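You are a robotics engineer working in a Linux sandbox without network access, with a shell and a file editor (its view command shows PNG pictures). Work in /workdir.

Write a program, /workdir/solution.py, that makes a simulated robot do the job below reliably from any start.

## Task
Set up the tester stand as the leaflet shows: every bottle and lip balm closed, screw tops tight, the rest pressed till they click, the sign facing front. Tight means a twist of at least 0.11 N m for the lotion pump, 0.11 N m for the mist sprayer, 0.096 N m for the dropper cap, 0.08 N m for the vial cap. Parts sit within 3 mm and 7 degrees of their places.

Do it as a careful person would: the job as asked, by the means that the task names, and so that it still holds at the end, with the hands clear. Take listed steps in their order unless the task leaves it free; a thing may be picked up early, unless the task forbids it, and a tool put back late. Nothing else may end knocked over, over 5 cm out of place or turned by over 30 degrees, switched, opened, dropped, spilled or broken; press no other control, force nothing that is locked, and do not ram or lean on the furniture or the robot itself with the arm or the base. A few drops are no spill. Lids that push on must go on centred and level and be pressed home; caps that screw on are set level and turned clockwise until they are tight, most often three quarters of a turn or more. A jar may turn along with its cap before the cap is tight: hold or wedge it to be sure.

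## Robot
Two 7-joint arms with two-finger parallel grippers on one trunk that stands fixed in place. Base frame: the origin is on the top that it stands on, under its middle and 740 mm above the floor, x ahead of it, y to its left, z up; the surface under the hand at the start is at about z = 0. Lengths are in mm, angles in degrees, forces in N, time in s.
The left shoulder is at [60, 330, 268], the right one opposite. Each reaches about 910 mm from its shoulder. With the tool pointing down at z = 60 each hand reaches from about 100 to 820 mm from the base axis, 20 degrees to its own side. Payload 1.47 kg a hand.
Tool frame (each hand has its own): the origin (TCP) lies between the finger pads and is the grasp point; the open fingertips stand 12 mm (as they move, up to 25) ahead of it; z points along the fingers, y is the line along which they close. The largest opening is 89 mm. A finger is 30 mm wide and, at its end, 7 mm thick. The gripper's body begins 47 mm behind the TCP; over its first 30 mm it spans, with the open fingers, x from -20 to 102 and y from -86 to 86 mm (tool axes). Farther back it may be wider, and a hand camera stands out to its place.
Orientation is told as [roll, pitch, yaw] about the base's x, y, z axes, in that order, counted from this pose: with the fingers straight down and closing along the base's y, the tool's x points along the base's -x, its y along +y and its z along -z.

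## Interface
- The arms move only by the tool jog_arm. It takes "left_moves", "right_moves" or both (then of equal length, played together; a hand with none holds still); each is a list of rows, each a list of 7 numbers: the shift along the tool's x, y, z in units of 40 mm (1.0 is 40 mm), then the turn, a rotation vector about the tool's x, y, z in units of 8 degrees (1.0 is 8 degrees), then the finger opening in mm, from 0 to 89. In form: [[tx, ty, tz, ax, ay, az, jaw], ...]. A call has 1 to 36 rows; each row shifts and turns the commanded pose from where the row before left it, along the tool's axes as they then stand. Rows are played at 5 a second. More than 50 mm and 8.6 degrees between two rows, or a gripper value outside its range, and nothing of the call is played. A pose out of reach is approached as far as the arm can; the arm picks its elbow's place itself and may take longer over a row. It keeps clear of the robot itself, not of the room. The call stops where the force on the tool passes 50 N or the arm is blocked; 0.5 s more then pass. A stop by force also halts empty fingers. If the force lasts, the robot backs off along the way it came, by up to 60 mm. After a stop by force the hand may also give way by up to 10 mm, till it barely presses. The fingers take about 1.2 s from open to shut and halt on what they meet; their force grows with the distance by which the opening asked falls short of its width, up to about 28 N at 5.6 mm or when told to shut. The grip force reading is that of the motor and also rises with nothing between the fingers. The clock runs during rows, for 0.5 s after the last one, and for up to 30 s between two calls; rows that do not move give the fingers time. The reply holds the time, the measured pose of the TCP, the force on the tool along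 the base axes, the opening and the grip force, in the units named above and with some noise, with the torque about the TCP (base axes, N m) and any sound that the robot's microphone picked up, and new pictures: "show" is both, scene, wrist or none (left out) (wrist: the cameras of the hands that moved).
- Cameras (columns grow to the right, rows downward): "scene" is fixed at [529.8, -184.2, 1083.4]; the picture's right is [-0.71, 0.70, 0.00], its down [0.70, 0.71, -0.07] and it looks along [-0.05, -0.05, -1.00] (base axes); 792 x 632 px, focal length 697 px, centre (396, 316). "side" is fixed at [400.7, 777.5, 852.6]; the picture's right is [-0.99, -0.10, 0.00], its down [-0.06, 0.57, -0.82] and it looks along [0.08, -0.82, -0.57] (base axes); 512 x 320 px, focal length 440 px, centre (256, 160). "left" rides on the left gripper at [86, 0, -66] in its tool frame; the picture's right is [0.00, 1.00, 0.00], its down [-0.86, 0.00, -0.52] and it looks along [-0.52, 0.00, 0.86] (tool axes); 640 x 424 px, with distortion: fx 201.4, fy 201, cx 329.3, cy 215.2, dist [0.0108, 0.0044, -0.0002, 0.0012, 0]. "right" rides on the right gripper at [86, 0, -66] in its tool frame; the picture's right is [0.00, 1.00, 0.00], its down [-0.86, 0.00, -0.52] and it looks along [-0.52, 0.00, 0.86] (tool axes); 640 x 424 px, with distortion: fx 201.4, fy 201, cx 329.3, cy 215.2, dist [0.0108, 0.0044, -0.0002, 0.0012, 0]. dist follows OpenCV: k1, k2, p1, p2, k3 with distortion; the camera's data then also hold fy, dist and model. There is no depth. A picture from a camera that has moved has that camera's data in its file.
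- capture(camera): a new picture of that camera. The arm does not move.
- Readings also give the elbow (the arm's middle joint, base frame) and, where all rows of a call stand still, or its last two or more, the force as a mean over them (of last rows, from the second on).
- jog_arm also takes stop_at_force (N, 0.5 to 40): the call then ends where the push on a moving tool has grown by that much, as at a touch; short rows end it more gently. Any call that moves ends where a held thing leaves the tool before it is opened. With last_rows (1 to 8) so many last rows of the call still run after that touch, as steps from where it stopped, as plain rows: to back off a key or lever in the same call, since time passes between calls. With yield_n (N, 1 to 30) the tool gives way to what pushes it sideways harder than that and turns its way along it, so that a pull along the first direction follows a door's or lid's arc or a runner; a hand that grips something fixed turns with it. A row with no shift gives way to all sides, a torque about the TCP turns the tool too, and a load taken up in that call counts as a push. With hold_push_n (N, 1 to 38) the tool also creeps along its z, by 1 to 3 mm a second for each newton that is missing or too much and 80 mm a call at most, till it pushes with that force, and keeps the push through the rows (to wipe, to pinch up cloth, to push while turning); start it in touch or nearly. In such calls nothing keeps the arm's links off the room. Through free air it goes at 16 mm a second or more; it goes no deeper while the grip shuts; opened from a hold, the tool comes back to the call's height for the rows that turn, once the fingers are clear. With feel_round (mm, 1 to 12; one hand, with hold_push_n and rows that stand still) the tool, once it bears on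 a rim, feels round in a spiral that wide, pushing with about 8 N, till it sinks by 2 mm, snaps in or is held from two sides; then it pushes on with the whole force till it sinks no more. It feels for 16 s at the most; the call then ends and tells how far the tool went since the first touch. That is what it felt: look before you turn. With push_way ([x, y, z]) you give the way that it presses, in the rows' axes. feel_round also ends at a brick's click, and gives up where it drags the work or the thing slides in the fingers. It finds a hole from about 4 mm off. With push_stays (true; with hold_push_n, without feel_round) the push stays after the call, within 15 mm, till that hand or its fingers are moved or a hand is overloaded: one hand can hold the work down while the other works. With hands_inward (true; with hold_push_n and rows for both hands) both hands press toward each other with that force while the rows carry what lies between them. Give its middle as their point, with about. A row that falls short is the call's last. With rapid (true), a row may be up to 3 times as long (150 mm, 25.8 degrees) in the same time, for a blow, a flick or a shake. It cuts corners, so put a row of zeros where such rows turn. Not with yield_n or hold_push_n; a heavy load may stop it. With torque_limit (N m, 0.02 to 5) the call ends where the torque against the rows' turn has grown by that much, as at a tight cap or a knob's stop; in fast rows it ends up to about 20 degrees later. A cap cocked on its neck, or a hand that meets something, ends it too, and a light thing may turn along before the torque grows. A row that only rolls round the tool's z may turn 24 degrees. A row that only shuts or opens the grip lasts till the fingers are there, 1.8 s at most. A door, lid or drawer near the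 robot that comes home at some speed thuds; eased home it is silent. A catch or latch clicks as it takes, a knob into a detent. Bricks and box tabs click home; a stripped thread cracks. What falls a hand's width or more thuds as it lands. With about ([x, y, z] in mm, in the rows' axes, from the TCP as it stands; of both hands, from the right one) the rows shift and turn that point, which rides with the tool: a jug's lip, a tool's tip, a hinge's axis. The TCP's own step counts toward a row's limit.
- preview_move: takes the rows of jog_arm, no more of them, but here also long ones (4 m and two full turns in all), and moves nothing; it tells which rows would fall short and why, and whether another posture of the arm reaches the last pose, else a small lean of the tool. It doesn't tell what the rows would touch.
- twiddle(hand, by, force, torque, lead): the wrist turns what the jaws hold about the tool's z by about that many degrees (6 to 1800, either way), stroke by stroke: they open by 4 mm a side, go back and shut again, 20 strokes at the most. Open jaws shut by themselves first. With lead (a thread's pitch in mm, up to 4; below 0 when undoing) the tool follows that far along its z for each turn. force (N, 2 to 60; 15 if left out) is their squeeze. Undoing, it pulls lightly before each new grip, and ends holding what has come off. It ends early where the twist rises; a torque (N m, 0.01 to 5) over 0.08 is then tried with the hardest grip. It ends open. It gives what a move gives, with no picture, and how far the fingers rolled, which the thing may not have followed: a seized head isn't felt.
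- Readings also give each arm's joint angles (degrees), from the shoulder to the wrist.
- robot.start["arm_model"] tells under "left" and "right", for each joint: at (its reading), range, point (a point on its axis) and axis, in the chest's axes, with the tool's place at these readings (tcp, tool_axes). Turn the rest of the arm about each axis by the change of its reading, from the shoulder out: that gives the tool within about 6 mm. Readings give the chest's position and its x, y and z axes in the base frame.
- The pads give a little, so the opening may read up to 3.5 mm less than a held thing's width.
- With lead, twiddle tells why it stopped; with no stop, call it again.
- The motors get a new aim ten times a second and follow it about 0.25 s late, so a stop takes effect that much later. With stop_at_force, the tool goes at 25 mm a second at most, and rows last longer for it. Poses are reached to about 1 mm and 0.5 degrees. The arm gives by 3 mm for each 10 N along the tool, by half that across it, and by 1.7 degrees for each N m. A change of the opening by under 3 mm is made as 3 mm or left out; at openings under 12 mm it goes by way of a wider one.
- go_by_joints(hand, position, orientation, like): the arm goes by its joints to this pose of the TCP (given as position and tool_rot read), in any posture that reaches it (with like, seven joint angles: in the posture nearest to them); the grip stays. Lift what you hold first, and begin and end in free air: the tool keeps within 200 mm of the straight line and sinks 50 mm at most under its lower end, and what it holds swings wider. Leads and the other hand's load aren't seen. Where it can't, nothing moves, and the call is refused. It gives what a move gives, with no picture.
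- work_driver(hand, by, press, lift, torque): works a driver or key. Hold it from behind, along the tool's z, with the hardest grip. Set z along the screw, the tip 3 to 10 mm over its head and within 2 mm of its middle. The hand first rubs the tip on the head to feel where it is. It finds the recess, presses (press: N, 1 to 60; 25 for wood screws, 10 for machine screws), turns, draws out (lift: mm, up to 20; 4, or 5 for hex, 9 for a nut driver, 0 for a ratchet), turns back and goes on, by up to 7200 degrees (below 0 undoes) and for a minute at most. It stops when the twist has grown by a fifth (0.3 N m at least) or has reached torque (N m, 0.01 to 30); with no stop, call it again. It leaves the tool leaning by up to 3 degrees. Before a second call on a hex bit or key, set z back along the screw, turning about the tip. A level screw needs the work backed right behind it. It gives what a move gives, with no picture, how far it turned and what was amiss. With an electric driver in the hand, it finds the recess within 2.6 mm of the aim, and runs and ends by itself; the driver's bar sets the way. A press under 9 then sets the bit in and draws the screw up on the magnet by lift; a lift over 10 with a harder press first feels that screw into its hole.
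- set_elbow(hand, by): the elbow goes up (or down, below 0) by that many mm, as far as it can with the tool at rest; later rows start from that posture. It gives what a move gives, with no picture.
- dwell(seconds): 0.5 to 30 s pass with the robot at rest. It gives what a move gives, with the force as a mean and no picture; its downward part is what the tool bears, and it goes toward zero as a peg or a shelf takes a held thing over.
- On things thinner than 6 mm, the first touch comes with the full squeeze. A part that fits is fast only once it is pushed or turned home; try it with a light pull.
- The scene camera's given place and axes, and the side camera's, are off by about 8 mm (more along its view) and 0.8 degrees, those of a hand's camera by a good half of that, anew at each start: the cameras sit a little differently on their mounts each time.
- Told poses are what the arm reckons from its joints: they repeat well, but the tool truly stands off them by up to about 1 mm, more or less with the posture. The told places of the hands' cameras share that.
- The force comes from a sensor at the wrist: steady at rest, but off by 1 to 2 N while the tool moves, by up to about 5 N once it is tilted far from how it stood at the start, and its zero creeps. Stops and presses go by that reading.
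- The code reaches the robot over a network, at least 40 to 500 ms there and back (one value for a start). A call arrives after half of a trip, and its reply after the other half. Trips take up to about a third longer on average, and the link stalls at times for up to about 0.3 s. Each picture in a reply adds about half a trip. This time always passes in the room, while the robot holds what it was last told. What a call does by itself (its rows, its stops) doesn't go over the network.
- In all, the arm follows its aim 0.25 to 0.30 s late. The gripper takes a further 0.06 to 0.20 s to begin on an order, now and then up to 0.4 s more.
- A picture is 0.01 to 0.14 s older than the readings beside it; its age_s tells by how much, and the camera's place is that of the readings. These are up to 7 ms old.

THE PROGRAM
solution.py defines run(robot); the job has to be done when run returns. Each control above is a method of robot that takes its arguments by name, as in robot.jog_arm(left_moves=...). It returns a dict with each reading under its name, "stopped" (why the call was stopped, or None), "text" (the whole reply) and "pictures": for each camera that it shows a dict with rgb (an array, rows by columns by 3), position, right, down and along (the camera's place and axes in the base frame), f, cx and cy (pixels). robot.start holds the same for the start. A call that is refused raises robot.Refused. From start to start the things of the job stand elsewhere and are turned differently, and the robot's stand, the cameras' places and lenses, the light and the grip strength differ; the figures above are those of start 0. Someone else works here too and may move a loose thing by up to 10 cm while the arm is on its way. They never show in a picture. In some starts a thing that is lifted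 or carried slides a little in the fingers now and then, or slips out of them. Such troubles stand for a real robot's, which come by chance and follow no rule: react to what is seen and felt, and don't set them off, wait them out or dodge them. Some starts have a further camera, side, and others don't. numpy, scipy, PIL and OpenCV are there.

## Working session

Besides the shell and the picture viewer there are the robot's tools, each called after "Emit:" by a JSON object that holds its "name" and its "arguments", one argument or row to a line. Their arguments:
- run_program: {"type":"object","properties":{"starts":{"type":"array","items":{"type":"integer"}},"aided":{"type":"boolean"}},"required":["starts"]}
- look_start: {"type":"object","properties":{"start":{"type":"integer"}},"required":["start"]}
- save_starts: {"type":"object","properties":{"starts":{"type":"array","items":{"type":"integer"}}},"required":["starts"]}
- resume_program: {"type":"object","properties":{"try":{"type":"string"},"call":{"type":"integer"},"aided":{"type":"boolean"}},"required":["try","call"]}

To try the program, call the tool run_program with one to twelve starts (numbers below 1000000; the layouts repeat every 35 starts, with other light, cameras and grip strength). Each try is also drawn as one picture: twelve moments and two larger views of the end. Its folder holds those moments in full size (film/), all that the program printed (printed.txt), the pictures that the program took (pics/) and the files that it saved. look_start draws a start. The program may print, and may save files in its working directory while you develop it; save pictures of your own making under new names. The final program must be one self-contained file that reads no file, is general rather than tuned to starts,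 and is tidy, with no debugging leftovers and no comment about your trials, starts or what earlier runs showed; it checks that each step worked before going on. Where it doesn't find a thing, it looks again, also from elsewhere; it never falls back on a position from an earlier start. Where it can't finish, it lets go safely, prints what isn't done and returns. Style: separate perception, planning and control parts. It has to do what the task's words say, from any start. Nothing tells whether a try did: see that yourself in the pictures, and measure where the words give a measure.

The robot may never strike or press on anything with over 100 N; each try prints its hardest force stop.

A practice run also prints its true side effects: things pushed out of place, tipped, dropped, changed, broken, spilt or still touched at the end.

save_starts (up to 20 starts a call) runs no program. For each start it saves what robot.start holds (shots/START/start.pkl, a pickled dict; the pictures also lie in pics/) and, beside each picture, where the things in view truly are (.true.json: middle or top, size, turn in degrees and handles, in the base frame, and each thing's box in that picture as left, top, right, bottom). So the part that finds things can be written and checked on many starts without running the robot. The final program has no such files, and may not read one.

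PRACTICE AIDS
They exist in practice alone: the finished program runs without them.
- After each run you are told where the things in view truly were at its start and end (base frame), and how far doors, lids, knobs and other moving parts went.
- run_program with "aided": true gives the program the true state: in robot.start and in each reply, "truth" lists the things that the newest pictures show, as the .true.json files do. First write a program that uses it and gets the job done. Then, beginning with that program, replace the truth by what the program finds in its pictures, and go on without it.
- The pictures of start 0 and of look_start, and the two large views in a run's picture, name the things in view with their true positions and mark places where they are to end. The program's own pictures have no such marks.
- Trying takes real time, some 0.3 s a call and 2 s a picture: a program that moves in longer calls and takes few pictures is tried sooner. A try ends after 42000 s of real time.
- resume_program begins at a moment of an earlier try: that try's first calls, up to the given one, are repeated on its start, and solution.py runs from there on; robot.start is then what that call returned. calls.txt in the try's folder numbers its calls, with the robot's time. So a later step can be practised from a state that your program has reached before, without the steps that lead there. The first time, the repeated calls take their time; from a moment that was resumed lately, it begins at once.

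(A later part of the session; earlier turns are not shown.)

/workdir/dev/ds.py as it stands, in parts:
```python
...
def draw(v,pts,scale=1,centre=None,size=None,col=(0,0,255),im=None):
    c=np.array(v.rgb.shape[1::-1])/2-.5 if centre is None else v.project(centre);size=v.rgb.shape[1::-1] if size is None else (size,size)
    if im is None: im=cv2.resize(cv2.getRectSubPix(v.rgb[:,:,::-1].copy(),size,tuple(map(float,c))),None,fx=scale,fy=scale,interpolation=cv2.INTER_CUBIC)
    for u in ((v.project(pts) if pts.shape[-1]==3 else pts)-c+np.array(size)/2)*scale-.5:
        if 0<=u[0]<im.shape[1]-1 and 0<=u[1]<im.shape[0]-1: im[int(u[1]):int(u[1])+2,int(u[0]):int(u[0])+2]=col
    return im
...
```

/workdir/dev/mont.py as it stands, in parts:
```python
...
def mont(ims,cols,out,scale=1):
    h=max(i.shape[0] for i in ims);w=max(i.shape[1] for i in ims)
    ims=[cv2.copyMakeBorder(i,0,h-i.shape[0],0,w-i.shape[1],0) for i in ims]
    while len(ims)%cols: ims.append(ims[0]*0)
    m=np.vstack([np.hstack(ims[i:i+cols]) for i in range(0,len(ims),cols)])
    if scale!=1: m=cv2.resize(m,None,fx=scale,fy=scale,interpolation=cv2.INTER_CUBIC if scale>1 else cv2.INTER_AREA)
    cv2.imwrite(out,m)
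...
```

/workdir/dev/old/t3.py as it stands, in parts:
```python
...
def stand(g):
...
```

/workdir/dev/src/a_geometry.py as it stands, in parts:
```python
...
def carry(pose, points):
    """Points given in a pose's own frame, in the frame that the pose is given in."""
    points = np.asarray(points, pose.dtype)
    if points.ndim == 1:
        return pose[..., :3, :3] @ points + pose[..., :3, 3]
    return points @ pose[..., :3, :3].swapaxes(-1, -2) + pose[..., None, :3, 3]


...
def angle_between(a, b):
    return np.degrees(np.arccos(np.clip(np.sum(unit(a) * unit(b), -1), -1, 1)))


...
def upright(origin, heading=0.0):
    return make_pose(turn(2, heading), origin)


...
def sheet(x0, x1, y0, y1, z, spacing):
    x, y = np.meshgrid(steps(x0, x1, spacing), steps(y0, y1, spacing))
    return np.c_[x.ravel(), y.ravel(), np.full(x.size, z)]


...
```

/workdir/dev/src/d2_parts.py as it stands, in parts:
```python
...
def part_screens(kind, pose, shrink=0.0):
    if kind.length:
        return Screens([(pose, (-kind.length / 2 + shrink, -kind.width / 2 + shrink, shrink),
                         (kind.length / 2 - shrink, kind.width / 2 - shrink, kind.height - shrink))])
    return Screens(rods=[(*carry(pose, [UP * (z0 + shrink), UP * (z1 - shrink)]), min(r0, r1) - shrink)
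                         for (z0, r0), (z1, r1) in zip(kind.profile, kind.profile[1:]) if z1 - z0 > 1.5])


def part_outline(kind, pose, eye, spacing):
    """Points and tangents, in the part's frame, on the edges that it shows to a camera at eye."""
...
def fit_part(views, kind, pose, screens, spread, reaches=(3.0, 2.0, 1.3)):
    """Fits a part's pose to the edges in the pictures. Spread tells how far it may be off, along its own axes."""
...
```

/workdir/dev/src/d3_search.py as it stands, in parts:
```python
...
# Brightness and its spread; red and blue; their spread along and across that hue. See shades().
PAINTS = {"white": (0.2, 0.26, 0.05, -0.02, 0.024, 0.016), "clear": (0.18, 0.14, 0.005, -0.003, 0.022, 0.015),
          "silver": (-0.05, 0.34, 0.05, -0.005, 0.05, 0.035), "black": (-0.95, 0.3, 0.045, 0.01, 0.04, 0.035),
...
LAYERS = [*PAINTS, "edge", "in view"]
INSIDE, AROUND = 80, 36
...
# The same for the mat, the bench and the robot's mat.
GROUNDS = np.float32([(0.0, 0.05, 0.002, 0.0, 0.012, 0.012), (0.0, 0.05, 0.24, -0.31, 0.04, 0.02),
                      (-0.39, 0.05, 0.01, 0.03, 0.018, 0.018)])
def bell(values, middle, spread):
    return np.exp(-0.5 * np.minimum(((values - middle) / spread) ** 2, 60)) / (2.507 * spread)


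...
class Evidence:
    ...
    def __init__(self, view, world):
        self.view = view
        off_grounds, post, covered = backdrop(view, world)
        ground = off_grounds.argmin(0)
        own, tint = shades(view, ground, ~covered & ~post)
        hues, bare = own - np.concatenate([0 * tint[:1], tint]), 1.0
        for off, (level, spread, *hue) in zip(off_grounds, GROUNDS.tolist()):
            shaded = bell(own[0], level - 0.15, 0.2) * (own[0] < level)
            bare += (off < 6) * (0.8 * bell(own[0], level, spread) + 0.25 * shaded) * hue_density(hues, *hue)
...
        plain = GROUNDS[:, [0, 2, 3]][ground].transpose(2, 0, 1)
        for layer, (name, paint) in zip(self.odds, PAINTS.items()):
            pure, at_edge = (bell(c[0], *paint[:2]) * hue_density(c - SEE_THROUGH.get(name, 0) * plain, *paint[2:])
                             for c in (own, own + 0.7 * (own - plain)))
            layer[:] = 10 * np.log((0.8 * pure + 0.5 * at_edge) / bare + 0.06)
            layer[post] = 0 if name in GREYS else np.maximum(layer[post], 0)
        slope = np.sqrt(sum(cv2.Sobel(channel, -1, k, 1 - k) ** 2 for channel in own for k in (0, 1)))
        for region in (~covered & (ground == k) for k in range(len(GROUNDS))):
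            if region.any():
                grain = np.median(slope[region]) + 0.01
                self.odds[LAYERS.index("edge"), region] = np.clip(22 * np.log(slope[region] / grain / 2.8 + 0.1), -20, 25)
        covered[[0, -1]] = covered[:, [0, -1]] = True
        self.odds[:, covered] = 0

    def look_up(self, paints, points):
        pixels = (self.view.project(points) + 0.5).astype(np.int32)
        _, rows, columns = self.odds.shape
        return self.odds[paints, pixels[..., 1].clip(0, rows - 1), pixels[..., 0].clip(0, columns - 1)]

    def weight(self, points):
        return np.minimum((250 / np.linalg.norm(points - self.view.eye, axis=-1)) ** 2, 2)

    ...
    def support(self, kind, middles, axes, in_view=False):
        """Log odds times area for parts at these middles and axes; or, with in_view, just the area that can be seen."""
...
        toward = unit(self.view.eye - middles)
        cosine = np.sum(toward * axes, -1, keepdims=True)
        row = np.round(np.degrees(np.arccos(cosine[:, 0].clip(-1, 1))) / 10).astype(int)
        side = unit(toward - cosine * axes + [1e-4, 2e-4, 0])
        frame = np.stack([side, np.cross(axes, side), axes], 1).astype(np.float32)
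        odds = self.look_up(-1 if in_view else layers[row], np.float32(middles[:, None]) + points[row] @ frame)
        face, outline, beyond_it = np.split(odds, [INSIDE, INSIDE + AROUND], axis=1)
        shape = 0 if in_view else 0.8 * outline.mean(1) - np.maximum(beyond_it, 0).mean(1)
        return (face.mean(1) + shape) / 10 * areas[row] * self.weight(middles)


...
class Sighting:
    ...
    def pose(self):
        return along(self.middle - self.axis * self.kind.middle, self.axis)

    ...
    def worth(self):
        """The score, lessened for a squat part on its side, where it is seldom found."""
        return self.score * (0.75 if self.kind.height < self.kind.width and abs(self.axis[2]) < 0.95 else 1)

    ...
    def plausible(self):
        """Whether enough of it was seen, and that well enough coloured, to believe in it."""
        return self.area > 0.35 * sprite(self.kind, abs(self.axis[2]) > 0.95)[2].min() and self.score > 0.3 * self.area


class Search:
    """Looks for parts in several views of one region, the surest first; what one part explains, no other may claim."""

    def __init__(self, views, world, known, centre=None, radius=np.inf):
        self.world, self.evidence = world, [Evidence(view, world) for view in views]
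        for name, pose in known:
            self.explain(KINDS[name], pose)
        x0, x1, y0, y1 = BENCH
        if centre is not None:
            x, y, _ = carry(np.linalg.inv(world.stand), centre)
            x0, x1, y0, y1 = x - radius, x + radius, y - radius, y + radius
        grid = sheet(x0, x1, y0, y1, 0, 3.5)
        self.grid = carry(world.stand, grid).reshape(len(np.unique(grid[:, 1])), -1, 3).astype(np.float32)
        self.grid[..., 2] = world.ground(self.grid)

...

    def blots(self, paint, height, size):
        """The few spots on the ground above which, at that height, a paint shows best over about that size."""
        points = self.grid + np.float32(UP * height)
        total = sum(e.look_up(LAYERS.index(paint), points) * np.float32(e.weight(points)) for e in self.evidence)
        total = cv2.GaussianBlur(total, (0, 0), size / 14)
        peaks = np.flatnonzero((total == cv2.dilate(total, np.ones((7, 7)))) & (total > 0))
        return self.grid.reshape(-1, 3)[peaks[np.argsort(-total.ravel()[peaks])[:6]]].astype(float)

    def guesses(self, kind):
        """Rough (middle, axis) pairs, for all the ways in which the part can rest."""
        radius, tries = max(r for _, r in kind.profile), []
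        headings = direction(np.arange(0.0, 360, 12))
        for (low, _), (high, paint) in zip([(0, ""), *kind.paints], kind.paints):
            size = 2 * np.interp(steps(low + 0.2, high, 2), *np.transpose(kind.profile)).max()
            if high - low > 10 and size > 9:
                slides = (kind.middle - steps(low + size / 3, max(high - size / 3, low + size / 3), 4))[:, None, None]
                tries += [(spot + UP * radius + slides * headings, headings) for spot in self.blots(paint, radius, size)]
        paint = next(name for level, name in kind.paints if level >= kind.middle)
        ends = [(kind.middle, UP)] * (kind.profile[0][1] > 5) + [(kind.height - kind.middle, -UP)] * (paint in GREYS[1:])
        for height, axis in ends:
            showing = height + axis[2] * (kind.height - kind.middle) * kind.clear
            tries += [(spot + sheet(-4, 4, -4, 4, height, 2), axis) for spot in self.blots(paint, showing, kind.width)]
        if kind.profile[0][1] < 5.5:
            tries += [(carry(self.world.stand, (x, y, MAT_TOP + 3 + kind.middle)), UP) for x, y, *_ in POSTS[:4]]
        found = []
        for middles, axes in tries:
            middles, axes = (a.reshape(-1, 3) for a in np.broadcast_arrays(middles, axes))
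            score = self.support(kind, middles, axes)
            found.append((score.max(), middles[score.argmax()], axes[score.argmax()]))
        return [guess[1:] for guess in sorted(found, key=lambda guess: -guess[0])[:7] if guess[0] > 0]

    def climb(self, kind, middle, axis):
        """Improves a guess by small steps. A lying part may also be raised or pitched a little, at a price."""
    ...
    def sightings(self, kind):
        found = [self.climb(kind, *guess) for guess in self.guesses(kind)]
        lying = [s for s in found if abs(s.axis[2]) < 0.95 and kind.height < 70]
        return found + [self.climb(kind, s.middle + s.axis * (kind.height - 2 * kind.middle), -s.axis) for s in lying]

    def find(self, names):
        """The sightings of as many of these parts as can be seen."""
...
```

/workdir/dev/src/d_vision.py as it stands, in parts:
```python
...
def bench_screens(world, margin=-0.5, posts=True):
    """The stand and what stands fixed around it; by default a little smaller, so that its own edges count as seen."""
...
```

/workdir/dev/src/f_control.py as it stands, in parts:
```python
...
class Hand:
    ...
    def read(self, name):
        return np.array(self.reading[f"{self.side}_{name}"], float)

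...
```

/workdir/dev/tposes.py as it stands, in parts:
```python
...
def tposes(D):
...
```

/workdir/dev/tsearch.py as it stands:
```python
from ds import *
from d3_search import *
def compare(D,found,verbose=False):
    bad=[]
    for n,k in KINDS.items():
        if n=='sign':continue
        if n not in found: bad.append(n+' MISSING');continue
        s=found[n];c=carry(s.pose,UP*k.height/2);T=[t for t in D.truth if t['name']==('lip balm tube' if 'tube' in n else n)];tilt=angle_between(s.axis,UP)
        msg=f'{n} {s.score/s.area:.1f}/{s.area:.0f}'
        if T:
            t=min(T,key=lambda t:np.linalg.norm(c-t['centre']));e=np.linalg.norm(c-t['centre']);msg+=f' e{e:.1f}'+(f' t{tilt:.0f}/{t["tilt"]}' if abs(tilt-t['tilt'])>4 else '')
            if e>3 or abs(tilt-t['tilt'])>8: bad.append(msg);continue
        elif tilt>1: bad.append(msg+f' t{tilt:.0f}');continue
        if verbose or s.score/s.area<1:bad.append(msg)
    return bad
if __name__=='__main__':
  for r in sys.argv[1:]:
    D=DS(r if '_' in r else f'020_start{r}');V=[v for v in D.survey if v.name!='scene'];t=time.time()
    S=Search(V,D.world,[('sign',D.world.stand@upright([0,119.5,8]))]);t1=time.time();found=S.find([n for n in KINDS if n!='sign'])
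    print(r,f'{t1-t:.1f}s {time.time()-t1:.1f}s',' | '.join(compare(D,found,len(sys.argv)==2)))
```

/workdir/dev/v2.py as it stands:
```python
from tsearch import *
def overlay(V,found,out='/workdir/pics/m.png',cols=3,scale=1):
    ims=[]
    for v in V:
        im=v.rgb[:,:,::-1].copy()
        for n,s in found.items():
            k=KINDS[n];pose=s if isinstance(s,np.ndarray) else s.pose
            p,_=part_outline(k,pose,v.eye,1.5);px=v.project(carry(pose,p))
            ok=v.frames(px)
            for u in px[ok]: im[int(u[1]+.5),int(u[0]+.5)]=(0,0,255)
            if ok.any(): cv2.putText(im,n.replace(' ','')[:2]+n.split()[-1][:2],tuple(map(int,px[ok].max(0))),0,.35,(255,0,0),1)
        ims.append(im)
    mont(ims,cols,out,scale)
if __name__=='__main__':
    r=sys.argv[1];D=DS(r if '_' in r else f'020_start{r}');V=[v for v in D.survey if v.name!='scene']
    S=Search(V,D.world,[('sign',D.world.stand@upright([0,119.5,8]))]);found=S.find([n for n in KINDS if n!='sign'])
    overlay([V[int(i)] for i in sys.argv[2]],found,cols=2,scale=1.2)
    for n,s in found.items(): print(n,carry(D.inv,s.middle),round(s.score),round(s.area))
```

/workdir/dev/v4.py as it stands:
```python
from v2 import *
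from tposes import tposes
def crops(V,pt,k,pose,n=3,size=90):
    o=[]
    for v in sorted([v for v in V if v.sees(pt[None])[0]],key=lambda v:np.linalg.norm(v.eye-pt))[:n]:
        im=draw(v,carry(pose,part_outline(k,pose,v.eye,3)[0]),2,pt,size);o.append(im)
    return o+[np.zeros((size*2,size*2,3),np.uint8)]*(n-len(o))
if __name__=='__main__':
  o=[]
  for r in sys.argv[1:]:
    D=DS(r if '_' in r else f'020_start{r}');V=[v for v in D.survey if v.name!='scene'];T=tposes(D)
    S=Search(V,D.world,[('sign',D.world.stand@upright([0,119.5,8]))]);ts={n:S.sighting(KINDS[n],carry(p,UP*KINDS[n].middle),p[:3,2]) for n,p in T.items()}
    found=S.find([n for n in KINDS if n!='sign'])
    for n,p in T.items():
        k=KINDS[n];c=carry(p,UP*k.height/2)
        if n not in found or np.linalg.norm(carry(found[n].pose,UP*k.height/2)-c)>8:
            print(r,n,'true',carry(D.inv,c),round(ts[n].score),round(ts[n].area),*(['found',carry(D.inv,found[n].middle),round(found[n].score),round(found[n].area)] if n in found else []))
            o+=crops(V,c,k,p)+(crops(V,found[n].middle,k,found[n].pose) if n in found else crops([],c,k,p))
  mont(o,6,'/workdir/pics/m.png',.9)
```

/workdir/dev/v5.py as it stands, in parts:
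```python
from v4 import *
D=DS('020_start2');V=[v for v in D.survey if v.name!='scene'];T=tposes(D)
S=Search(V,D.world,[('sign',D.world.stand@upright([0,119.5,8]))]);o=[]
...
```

View /workdir/pics/m.png

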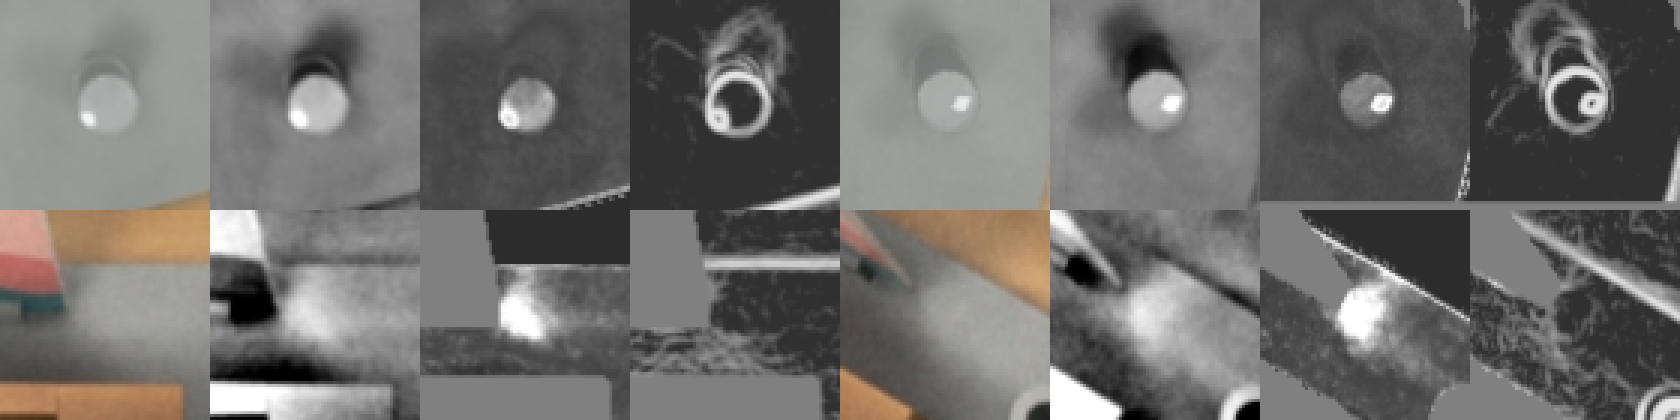

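```bash
cd /workdir/dev; python - <<'E'
s=open('src/d3_search.py').read()
s=s.replace('''        face, outline, beyond_it = np.split(odds, [INSIDE, INSIDE + AROUND], axis=1)
        shape = 0 if in_view else 0.8 * outline.mean(1) - np.maximum(beyond_it, 0).mean(1)
        return (face.mean(1) + shape) / 10 * areas[row] * self.weight(middles)''','''        odds[:, -AROUND:] = np.maximum(odds[:, -AROUND:], 0)
        face, outline, spill = (part.mean(1) / 10 for part in np.split(odds, [INSIDE, INSIDE + AROUND], axis=1))
        mean = face if in_view else np.minimum(face - spill, 3 * np.maximum(outline, 0)) + outline
        return mean * areas[row] * self.weight(middles)''')
a=s.index('    def blots');b=s.index('    def guesses')
s=s[:a]+'''    def blots(self, paint, height, size, round_top=False):
        """The few spots on the ground above which, at that height, a patch of paint of about that size shows best."""
        points = self.grid + np.float32(UP * height)

        def layer(name):
            return sum(e.look_up(LAYERS.index(name), points) * np.float32(e.weight(points)) for e in self.evidence)

        total = cv2.GaussianBlur(layer(paint), (0, 0), size / 4 / self.CELL)
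        if round_top:
            hoop = bell(np.hypot(*np.indices((19, 19)) - 9) * self.CELL, size / 2, 1.0)
            outline = cv2.filter2D(layer("edge"), -1, hoop / hoop.sum())
            total = np.minimum(total, 3 * np.maximum(outline, 0)) + outline
        peaks = np.flatnonzero((total == cv2.dilate(total, np.ones((9, 9)))) & (total > 0))
        return self.grid.reshape(-1, 3)[peaks[np.argsort(-total.ravel()[peaks])[:8]]].astype(float)

'''+s[b:]
s=s.replace('''            tries += [(spot + sheet(-4, 4, -4, 4, height, 2), axis) for spot in self.blots(paint, showing, kind.width)]''','''            tries += [(spot + sheet(-4, 4, -4, 4, height, 2), axis)
                      for spot in self.blots(paint, showing, kind.width, kind.clear)]''')
s=s.replace("grid = sheet(x0, x1, y0, y1, 0, 3.5)","grid = sheet(x0, x1, y0, y1, 0, self.CELL)")
s=s.replace('''what one part explains, no other may claim."""

''','''what one part explains, no other may claim."""

    CELL = 2.5

''')
s=s.replace('"clear": (0.18, 0.14,','"clear": (0.16, 0.13,').replace("GROUNDS = np.float32([(0.0, 0.05, 0.002","GROUNDS = np.float32([(0.0, 0.035, 0.002")
s=s.replace("self.score > 0.3 * self.area","self.score > 0.8 * self.area")
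open('src/d3_search.py','w').write(s)
E
python tsearch.py 0 2 12 20 21; python tsearch.py 2
```

```text
0 1.2s 5.5s roller insert 5.5/933 e3.1 | slim cover 4.6/2446 e2.9 t82/90
2 1.3s 3.7s wide cover 2.1/1346 e412.1 t180/0 | vial cap 3.4/1544 e4.0 t85/90
12 1.3s 4.2s roller insert 5.7/959 e2.9 t79/131
20 1.4s 4.4s lotion pump 3.6/3834 e4.4 | dropper cap 4.1/3272 e3.1 t95/90 | roller insert 5.9/1187 e6.7 t86/71 | wide cover 3.9/3491 e109.8 | slim cover 4.1/2688 e102.9 | vial cap 3.8/1776 e3.0 t85/90
21 1.3s 3.9s dropper cap 5.1/1444 e6.8 t81/90 | roller insert 4.0/972 e3.8 t76/90 | slim cover 2.9/2000 e4.5 | vial cap 2.1/1952 e3.6 t90/109 | yellow cap 2.4/1279 t90
2 1.4s 5.4s lotion bottle 5.9/6558 e1.3 | mist bottle 4.3/4171 e0.8 | serum bottle 2.5/2371 e2.2 | scent vial 4.5/1077 e2.0 | lotion pump 5.3/5901 e1.7 | mist sprayer 3.4/5244 e2.3 | dropper cap 6.2/3436 e1.7 | roller insert 5.3/878 e1.8 t97/90 | wide cover 2.1/1346 e412.1 t180/0 | slim cover 1.3/3420 e2.0 | vial cap 3.4/1544 e4.0 t85/90 | pink tube 4.4/1182 e0.7 | yellow tube 3.3/1868 e1.3 | green tube 3.3/1144 e0.4 | purple tube 3.3/1169 e1.1 | pink cap 4.5/1196 | yellow cap 4.0/891 | green cap 3.7/973 | purple cap 4.2/1349
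```

```bash
cd /workdir/dev; cat > v6.py <<'E'
from v4 import *
D=DS('020_start2');V=[v for v in D.survey if v.name!='scene'];T=tposes(D)
S=Search(V,D.world,[('sign',D.world.stand@upright([0,119.5,8]))]);found=S.find([n for n in KINDS if n not in('sign','wide cover')])
for s in S.sightings(KINDS['wide cover']): print(carry(D.inv,s.middle),s.axis,round(s.score),round(s.area))
k=KINDS['wide cover'];s=S.climb(k,carry(T['wide cover'],UP*k.middle),UP);print(carry(D.inv,s.middle),s.score,s.area)
E
python v6.py
```

```text
[-183.6   14.2   20.5] [-0. -0. -1.] 2848 1346
[-185.9  -56.6   20.5] [-0. -0. -1.] 2324 1473
[-245.5  -55.2   20.5] [-0. -0. -1.] 2124 1270
[-245.    12.8   20.5] [-0. -0. -1.] 2026 1312
[-305.5   12.3   20.5] [-0. -0. -1.] 1755 1107
[ 206.6 -123.7   22.5] [0. 0. 1.] 1671 992
[291.1  23.9  20.5] [-0. -0. -1.] 960 1236
[ 206.7 -125.1   22.7] 1648.5121532909839 987.570345974082
```

```bash
cd /workdir/dev; python - <<'E'
s=open('src/d3_search.py').read()
s=s.replace('''        covered[[0, -1]] = covered[:, [0, -1]] = True
''','''        self.odds[LAYERS.index("edge"), cv2.dilate(np.uint8(post), np.ones((3, 3))) > 0] = 0
        covered[[0, -1]] = covered[:, [0, -1]] = True
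''')
s=s.replace("self.score * (0.75 if self.kind.height","self.score * (0.7 if self.kind.height")
open('src/d3_search.py','w').write(s)
E
python tsearch.py 0 2 12 20 21; sed -n '/^class Evidence/,$p' src/d3_search.py
```

```text
0 1.4s 5.6s roller insert 5.5/933 e3.1 | slim cover 4.5/2446 e2.9 t82/90
2 1.3s 3.5s wide cover 1.6/2408 e121.3 t180/0 | slim cover 3.8/777 e123.3 t0/90 | vial cap 3.4/1544 e4.0 t85/90
12 1.2s 3.4s roller insert 5.6/959 e2.9 t79/131
20 1.1s 3.6s lotion pump 3.6/3834 e4.4 | dropper cap 4.1/3272 e3.1 t95/90 | roller insert 5.9/1187 e6.7 t86/71 | wide cover 3.5/3547 e111.4 | slim cover 4.0/2713 e102.9 t96/90 | vial cap 3.8/1776 e3.0 t85/90
21 1.1s 3.4s dropper cap 5.1/1444 e6.8 t81/90 | roller insert 4.0/972 e3.8 t76/90 | slim cover 2.9/2000 e4.5 | vial cap 2.1/1952 e3.6 t90/109
class Evidence:
    """For each paint, how much likelier each pixel of a view shows it than the bare bench: log odds, in tenths."""

    def __init__(self, view, world):
        self.view = view
        off_grounds, post, covered = backdrop(view, world)
        ground = off_grounds.argmin(0)
        own, tint = shades(view, ground, ~covered & ~post)
        hues, bare = own - np.concatenate([0 * tint[:1], tint]), 1.0
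        for off, (level, spread, *hue) in zip(off_grounds, GROUNDS.tolist()):
            shaded = bell(own[0], level - 0.15, 0.2) * (own[0] < level)
            bare += (off < 6) * (0.8 * bell(own[0], level, spread) + 0.25 * shaded) * hue_density(hues, *hue)
        self.odds = np.full((len(LAYERS), *ground.shape), 10, np.int8)
        plain = GROUNDS[:, [0, 2, 3]][ground].transpose(2, 0, 1)
        for layer, (name, paint) in zip(self.odds, PAINTS.items()):
            pure, at_edge = (bell(c[0], *paint[:2]) * hue_density(c - SEE_THROUGH.get(name, 0) * plain, *paint[2:])
                             for c in (own, own + 0.7 * (own - plain)))
            layer[:] = 10 * np.log((0.8 * pure + 0.5 * at_edge) / bare + 0.06)
            layer[post] = 0 if name in GREYS else np.maximum(layer[post], 0)
        slope = np.sqrt(sum(cv2.Sobel(channel, -1, k, 1 - k) ** 2 for channel in own for k in (0, 1)))
        for region in (~covered & (ground == k) for k in range(len(GROUNDS))):
            if region.any():
                grain = np.median(slope[region]) + 0.01
                self.odds[LAYERS.index("edge"), region] = np.clip(22 * np.log(slope[region] / grain / 2.8 + 0.1), -20, 25)
        self.odds[LAYERS.index("edge"), cv2.dilate(np.uint8(post), np.ones((3, 3))) > 0] = 0
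        covered[[0, -1]] = covered[:, [0, -1]] = True
        self.odds[:, covered] = 0

    def look_up(self, paints, points):
        pixels = (self.view.project(points) + 0.5).astype(np.int32)
        _, rows, columns = self.odds.shape
        return self.odds[paints, pixels[..., 1].clip(0, rows - 1), pixels[..., 0].clip(0, columns - 1)]

    def weight(self, points):
        return np.minimum((250 / np.linalg.norm(points - self.view.eye, axis=-1)) ** 2, 2)

    def explain(self, kind, pose):
        """Takes the pixels that a part covers out of the search."""
        if kind.length:
            pieces = [box(-kind.length / 2 - 4, kind.length / 2 + 4, -7, 7, 0, kind.height + 4, 30)]
        else:
            pieces = [np.vstack([ring(r0 + 1.5, z0 - 1.5, 12), ring(r1 + 1.5, z1 + 1.5, 12)])
                      for (z0, r0), (z1, r1) in zip(kind.profile, kind.profile[1:])]
        covered = np.zeros(self.odds.shape[1:], np.uint8)
        for piece in pieces:
            pixels = self.view.project(carry(pose, piece))
            if self.view.frames(pixels).any():
                cv2.fillConvexPoly(covered, cv2.convexHull((pixels + 0.5).astype(np.int32)), 1)
        self.odds[:, covered > 0] = 0

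    def support(self, kind, middles, axes, in_view=False):
        """Log odds times area for parts at these middles and axes; or, with in_view, just the area that can be seen."""
        points, layers, areas = sprite(kind, bool(abs(axes[0, 2]) > 0.95))
        toward = unit(self.view.eye - middles)
        cosine = np.sum(toward * axes, -1, keepdims=True)
        row = np.round(np.degrees(np.arccos(cosine[:, 0].clip(-1, 1))) / 10).astype(int)
        side = unit(toward - cosine * axes + [1e-4, 2e-4, 0])
        frame = np.stack([side, np.cross(axes, side), axes], 1).astype(np.float32)
        odds = self.look_up(-1 if in_view else layers[row], np.float32(middles[:, None]) + points[row] @ frame)
        odds[:, -AROUND:] = np.maximum(odds[:, -AROUND:], 0)
        face, outline, spill = (part.mean(1) / 10 for part in np.split(odds, [INSIDE, INSIDE + AROUND], axis=1))
        mean = face if in_view else np.minimum(face - spill, 3 * np.maximum(outline, 0)) + outline
        return mean * areas[row] * self.weight(middles)


@dataclass
class Sighting:
    kind: Kind
    middle: np.ndarray
    axis: np.ndarray
    score: float
    area: float

    @property
    def pose(self):
        return along(self.middle - self.axis * self.kind.middle, self.axis)

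    def overlaps(self, other):
        """Whether the two would have to fill the same space."""
        cores = [carry(s.pose, [UP * z for z in steps(min(6, s.kind.middle), s.kind.height - 6, 4)]) for s in (self, other)]
        radii = [np.interp(steps(min(6, s.kind.middle), s.kind.height - 6, 4), *np.transpose(s.kind.profile))
                 for s in (self, other)]
        return (np.linalg.norm(cores[0][:, None] - cores[1], axis=2) < 0.7 * (radii[0][:, None] + radii[1])).any()

    @property
    def worth(self):
        """The score, lessened for a squat part on its side, where it is seldom found."""
        return self.score * (0.7 if self.kind.height < self.kind.width and abs(self.axis[2]) < 0.95 else 1)

    @property
    def plausible(self):
        """Whether enough of it was seen, and that well enough coloured, to believe in it."""
        return self.area > 0.35 * sprite(self.kind, abs(self.axis[2]) > 0.95)[2].min() and self.score > 0.8 * self.area


class Search:
    """Looks for parts in several views of one region, the surest first; what one part explains, no other may claim."""

    CELL = 2.5

    def __init__(self, views, world, known, centre=None, radius=np.inf):
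        self.world, self.evidence = world, [Evidence(view, world) for view in views]
        for name, pose in known:
            self.explain(KINDS[name], pose)
        x0, x1, y0, y1 = BENCH
        if centre is not None:
            x, y, _ = carry(np.linalg.inv(world.stand), centre)
            x0, x1, y0, y1 = x - radius, x + radius, y - radius, y + radius
        grid = sheet(x0, x1, y0, y1, 0, self.CELL)
        self.grid = carry(world.stand, grid).reshape(len(np.unique(grid[:, 1])), -1, 3).astype(np.float32)
        self.grid[..., 2] = world.ground(self.grid)

    def explain(self, kind, pose):
        for evidence in self.evidence:
            evidence.explain(kind, pose)

    def support(self, kind, middles, axes, in_view=False):
        middles, axes = (a.reshape(-1, 3) for a in np.broadcast_arrays(middles, axes))
        return sum(evidence.support(kind, middles, axes, in_view) for evidence in self.evidence)

    def sighting(self, kind, middle, axis):
        return Sighting(kind, middle, axis, *[self.support(kind, middle, axis, in_view)[0] for in_view in (False, True)])

    def blots(self, paint, height, size, round_top=False):
        """The few spots on the ground above which, at that height, a patch of paint of about that size shows best."""
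        points = self.grid + np.float32(UP * height)

        def layer(name):
            return sum(e.look_up(LAYERS.index(name), points) * np.float32(e.weight(points)) for e in self.evidence)

        total = cv2.GaussianBlur(layer(paint), (0, 0), size / 4 / self.CELL)
        if round_top:
            hoop = bell(np.hypot(*np.indices((19, 19)) - 9) * self.CELL, size / 2, 1.0)
            outline = cv2.filter2D(layer("edge"), -1, hoop / hoop.sum())
            total = np.minimum(total, 3 * np.maximum(outline, 0)) + outline
        peaks = np.flatnonzero((total == cv2.dilate(total, np.ones((9, 9)))) & (total > 0))
        return self.grid.reshape(-1, 3)[peaks[np.argsort(-total.ravel()[peaks])[:8]]].astype(float)

    def guesses(self, kind):
        """Rough (middle, axis) pairs, for all the ways in which the part can rest."""
        radius, tries = max(r for _, r in kind.profile), []
        headings = direction(np.arange(0.0, 360, 12))
        for (low, _), (high, paint) in zip([(0, ""), *kind.paints], kind.paints):
            size = 2 * np.interp(steps(low + 0.2, high, 2), *np.transpose(kind.profile)).max()
            if high - low > 10 and size > 9:
                slides = (kind.middle - steps(low + size / 3, max(high - size / 3, low + size / 3), 4))[:, None, None]
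                tries += [(spot + UP * radius + slides * headings, headings) for spot in self.blots(paint, radius, size)]
        paint = next(name for level, name in kind.paints if level >= kind.middle)
        ends = [(kind.middle, UP)] * (kind.profile[0][1] > 5) + [(kind.height - kind.middle, -UP)] * (paint in GREYS[1:])
        for height, axis in ends:
            showing = height + axis[2] * (kind.height - kind.middle) * kind.clear
            tries += [(spot + sheet(-4, 4, -4, 4, height, 2), axis)
                      for spot in self.blots(paint, showing, kind.width, kind.clear)]
        if kind.profile[0][1] < 5.5:
            tries += [(carry(self.world.stand, (x, y, MAT_TOP + 3 + kind.middle)), UP) for x, y, *_ in POSTS[:4]]
        found = []
        for middles, axes in tries:
            middles, axes = (a.reshape(-1, 3) for a in np.broadcast_arrays(middles, axes))
            score = self.support(kind, middles, axes)
            found.append((score.max(), middles[score.argmax()], axes[score.argmax()]))
        return [guess[1:] for guess in sorted(found, key=lambda guess: -guess[0])[:7] if guess[0] > 0]

    def climb(self, kind, middle, axis):
        """Improves a guess by small steps. A lying part may also be raised or pitched a little, at a price."""
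        lying = abs(axis[2]) < 0.95
        x = np.r_[middle, azimuth(axis), 90 - angle_between(axis, UP)]
        level = np.r_[self.world.ground(middle) + max(r for _, r in kind.profile), 0] if lying else x[[2, 4]]
        moves = np.diag([1, 1, 0.7, 140 / kind.height, 100 / kind.height])[[0, 1, 2, 3, 4] if lying else [0, 1]]
        moves = np.vstack([0 * moves[:1], moves, -moves])
        for size in (3.0, 1.5, 0.75):
            for _ in range(6):
                tried = x + size * moves
                score = self.support(kind, tried[:, :3], direction(tried[:, 3], tried[:, 4]))
                best = np.argmax(score - np.abs(score) * (np.abs(tried[:, [2, 4]] - level) @ [0.008, 0.002]))
                x = tried[best]
                if best == 0:
                    break
        return self.sighting(kind, x[:3], direction(x[3], x[4]))

    def sightings(self, kind):
        found = [self.climb(kind, *guess) for guess in self.guesses(kind)]
        lying = [s for s in found if abs(s.axis[2]) < 0.95 and kind.height < 70]
        return found + [self.climb(kind, s.middle + s.axis * (kind.height - 2 * kind.middle), -s.axis) for s in lying]

    def find(self, names):
        """The sightings of as many of these parts as can be seen."""
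        found = {}
        while len(found) < len(names):
            hopefuls = [s for name in names if name not in found for s in self.sightings(KINDS[name]) if s.plausible]
            sure = []
            for hopeful in share_out(hopefuls):
                now = self.sighting(hopeful.kind, hopeful.middle, hopeful.axis)
                if now.plausible and now.score > 0.75 * hopeful.score:
                    sure.append(now)
                    self.explain(now.kind, now.pose)
            if not sure:
                break
            found.update({s.kind.name: s for s in sure})
        return found


def share_out(sightings):
    """At most one sighting for each part and each spot, chosen so that they score most together; the best first."""
    spots, names, table = [], sorted({s.kind.name for s in sightings}), {}
    for s in sorted(sightings, key=lambda s: -s.worth):
        spot = next((i for i, first in enumerate(spots) if first.overlaps(s)), len(spots))
        spots += [s] * (spot == len(spots))
        table.setdefault((names.index(s.kind.name), spot), s)
    worth = np.zeros((len(names), len(spots)))
    for place, s in table.items():
        worth[place] = s.worth
    chosen = [table[place] for place in zip(*linear_sum_assignment(worth, maximize=True)) if place in table]
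    return sorted(chosen, key=lambda s: -s.worth)
```

```bash
cd /workdir/dev; cat > tclose.py <<'E'
from v4 import *
o=[]
for r in sys.argv[2:]:
    D=DS(f'020_start{r}');V=[v for v in D.survey if v.name!='scene'];T=tposes(D);sign=('sign',D.world.stand@upright([0,119.5,8]))
    found=Search(V,D.world,[sign]).find([n for n in KINDS if n!='sign']);K={n:s.pose for n,s in found.items()};K.update(T)
    for n in sys.argv[1].split(','):
        k=KINDS[n];c=carry(T[n],UP*k.height/2)
        def off(v):
            d=(c-v.eye)@v.told[:3,:3];return np.hypot(*d[:2])
        W=sorted(D.close,key=off)[:2];t=[t for t in W[1].reading['truth'] if NAMES.get(t['name'],t['name'])==n]
        t=t[0] if t else [t for t in D.truth if t['name']==n][0];known=[sign]+[(m,p) for m,p in K.items() if m!=n]
        t0=time.time();S=Search(W,D.world,known,c,40);msg=''
        for m in ([n] if 'cover' not in n else [n,'wide cover' if 'slim' in n else 'slim cover']):
            ss=sorted(S.sightings(KINDS[m]),key=lambda s:-s.worth)
            if not ss: msg+=' none';continue
            s=ss[0];rival=next((x for x in ss if angle_between(x.axis,s.axis)>40),None)
            sc=sum((part_screens(KINDS[a],p) for a,p in known),bench_screens(D.world))
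            f=fit_part(W,KINDS[m],s.pose,sc,np.array([3,3,3,8,8,.1]) if abs(s.axis[2])<.95 else np.array([3,3,.5,.5,.5,.1]))
            e=carry(f.pose,UP*k.height/2)-t['centre']
            msg+=f" | {m[:4]} {s.score:.0f} {s.score/s.area:.1f} riv {rival.score/s.score if rival else 0:.2f}@{angle_between(rival.axis,s.axis) if rival else 0:.0f} t{angle_between(s.axis,UP):.0f}>{angle_between(f.pose[:3,2],UP):.0f}/{t['tilt']} e{e} sh{f.share:.2f}"
            if m==n:
                for v in W: o.append(draw(v,carry(f.pose,part_outline(k,f.pose,v.eye,3)[0]),2,c,100))
        print(r,n,msg)
mont(o,8,'/workdir/pics/m.png')
E
python tclose.py "wide cover,slim cover,vial cap,roller insert" 0 2 12 20 21
```

```text
0 wide cover  | wide 7380 4.5 riv 0.27@180 t0>0/0 e[-0.2 -0.3 -0.5] sh0.68 | slim 8183 6.4 riv 0.65@101 t0>0/0 e[-0.5 -1.8 -0.6] sh0.71
0 slim cover  | slim 9134 3.8 riv 1.00@180 t90>89/90 e[-0.9 -0.1 -1.1] sh0.87 | wide 7344 2.7 riv 0.88@165 t109>109/90 e[ 1.  -1.  -3.3] sh0.44
0 vial cap  | vial 11613 4.8 riv 0.97@180 t90>89/90 e[-0.5 -0.8 -0.6] sh0.91
0 roller insert  | roll 4939 5.9 riv 0.94@176 t97>92/90 e[-0.3 -0.6 -0.2] sh0.58
2 wide cover  none none
2 slim cover  | slim 668 0.5 riv 0.00@0 t180>180/90 e[-5.2 -1.1  2.5] sh0.42 none
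2 vial cap  | vial 7744 3.2 riv 0.99@180 t90>92/90 e[2.3 0.4 0.4] sh0.64
2 roller insert  | roll 4573 5.5 riv 0.88@173 t97>95/90 e[ 2.7  0.5 -0.8] sh0.74
12 wide cover  | wide 8463 5.1 riv 0.45@79 t0>0/0 e[-0.7  0.2 -0.9] sh0.52 | slim 9067 6.9 riv 0.77@90 t0>0/0 e[ 0.4 -0.7 -0.4] sh0.56
12 slim cover  | slim 13673 5.5 riv 0.97@177 t93>92/90 e[-0.8 -1.2 -0.4] sh0.80 | wide 11163 4.2 riv 0.95@175 t87>89/90 e[ 0.6 -1.  -5.7] sh0.51
12 vial cap  | vial 2076 6.0 riv 0.83@100 t80>82/90 e[ 1.7 -0.1 -0.4] sh0.81
12 roller insert  | roll 1449 4.8 riv 0.97@170 t90>87/131 e[-0.7 -0.1 -2.7] sh0.64
20 wide cover  | wide 11697 4.7 riv 0.99@177 t90>92/90 e[ 0.8  1.8 -0.2] sh0.77 | slim 12257 5.3 riv 0.97@169 t82>86/90 e[1.  2.8 1.2] sh0.49
20 slim cover  | slim 10447 4.1 riv 0.97@180 t98>97/90 e[ 0.4  0.  -1.9] sh0.78 | wide 8959 3.3 riv 0.99@180 t90>90/90 e[0.4 1.6 2.3] sh0.51
20 vial cap  | vial 11796 4.7 riv 0.94@176 t90>91/90 e[ 0.3  1.  -0.9] sh0.79
20 roller insert  | roll 4814 5.7 riv 0.97@157 t90>82/71 e[ 2.1  1.4 -1.1] sh0.55
21 wide cover  | wide 8261 5.0 riv 0.87@90 t0>0/0 e[ 0.4  0.4 -0.6] sh0.61 | slim 7983 6.0 riv 0.96@90 t0>0/0 e[ 1.5  1.3 -0.5] sh0.54
21 slim cover  | slim 10628 4.5 riv 0.96@180 t87>87/90 e[1.6 1.8 1. ] sh0.72 | wide 7440 2.8 riv 0.99@180 t90>92/90 e[2.9 2.7 0.7] sh0.53
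21 vial cap  | vial 9543 3.9 riv 0.97@180 t93>94/109 e[ 0.3  1.5 -3.5] sh0.61
21 roller insert  | roll 5123 6.2 riv 0.96@145 t83>85/90 e[ 0.7  0.7 -1.9] sh0.76
```

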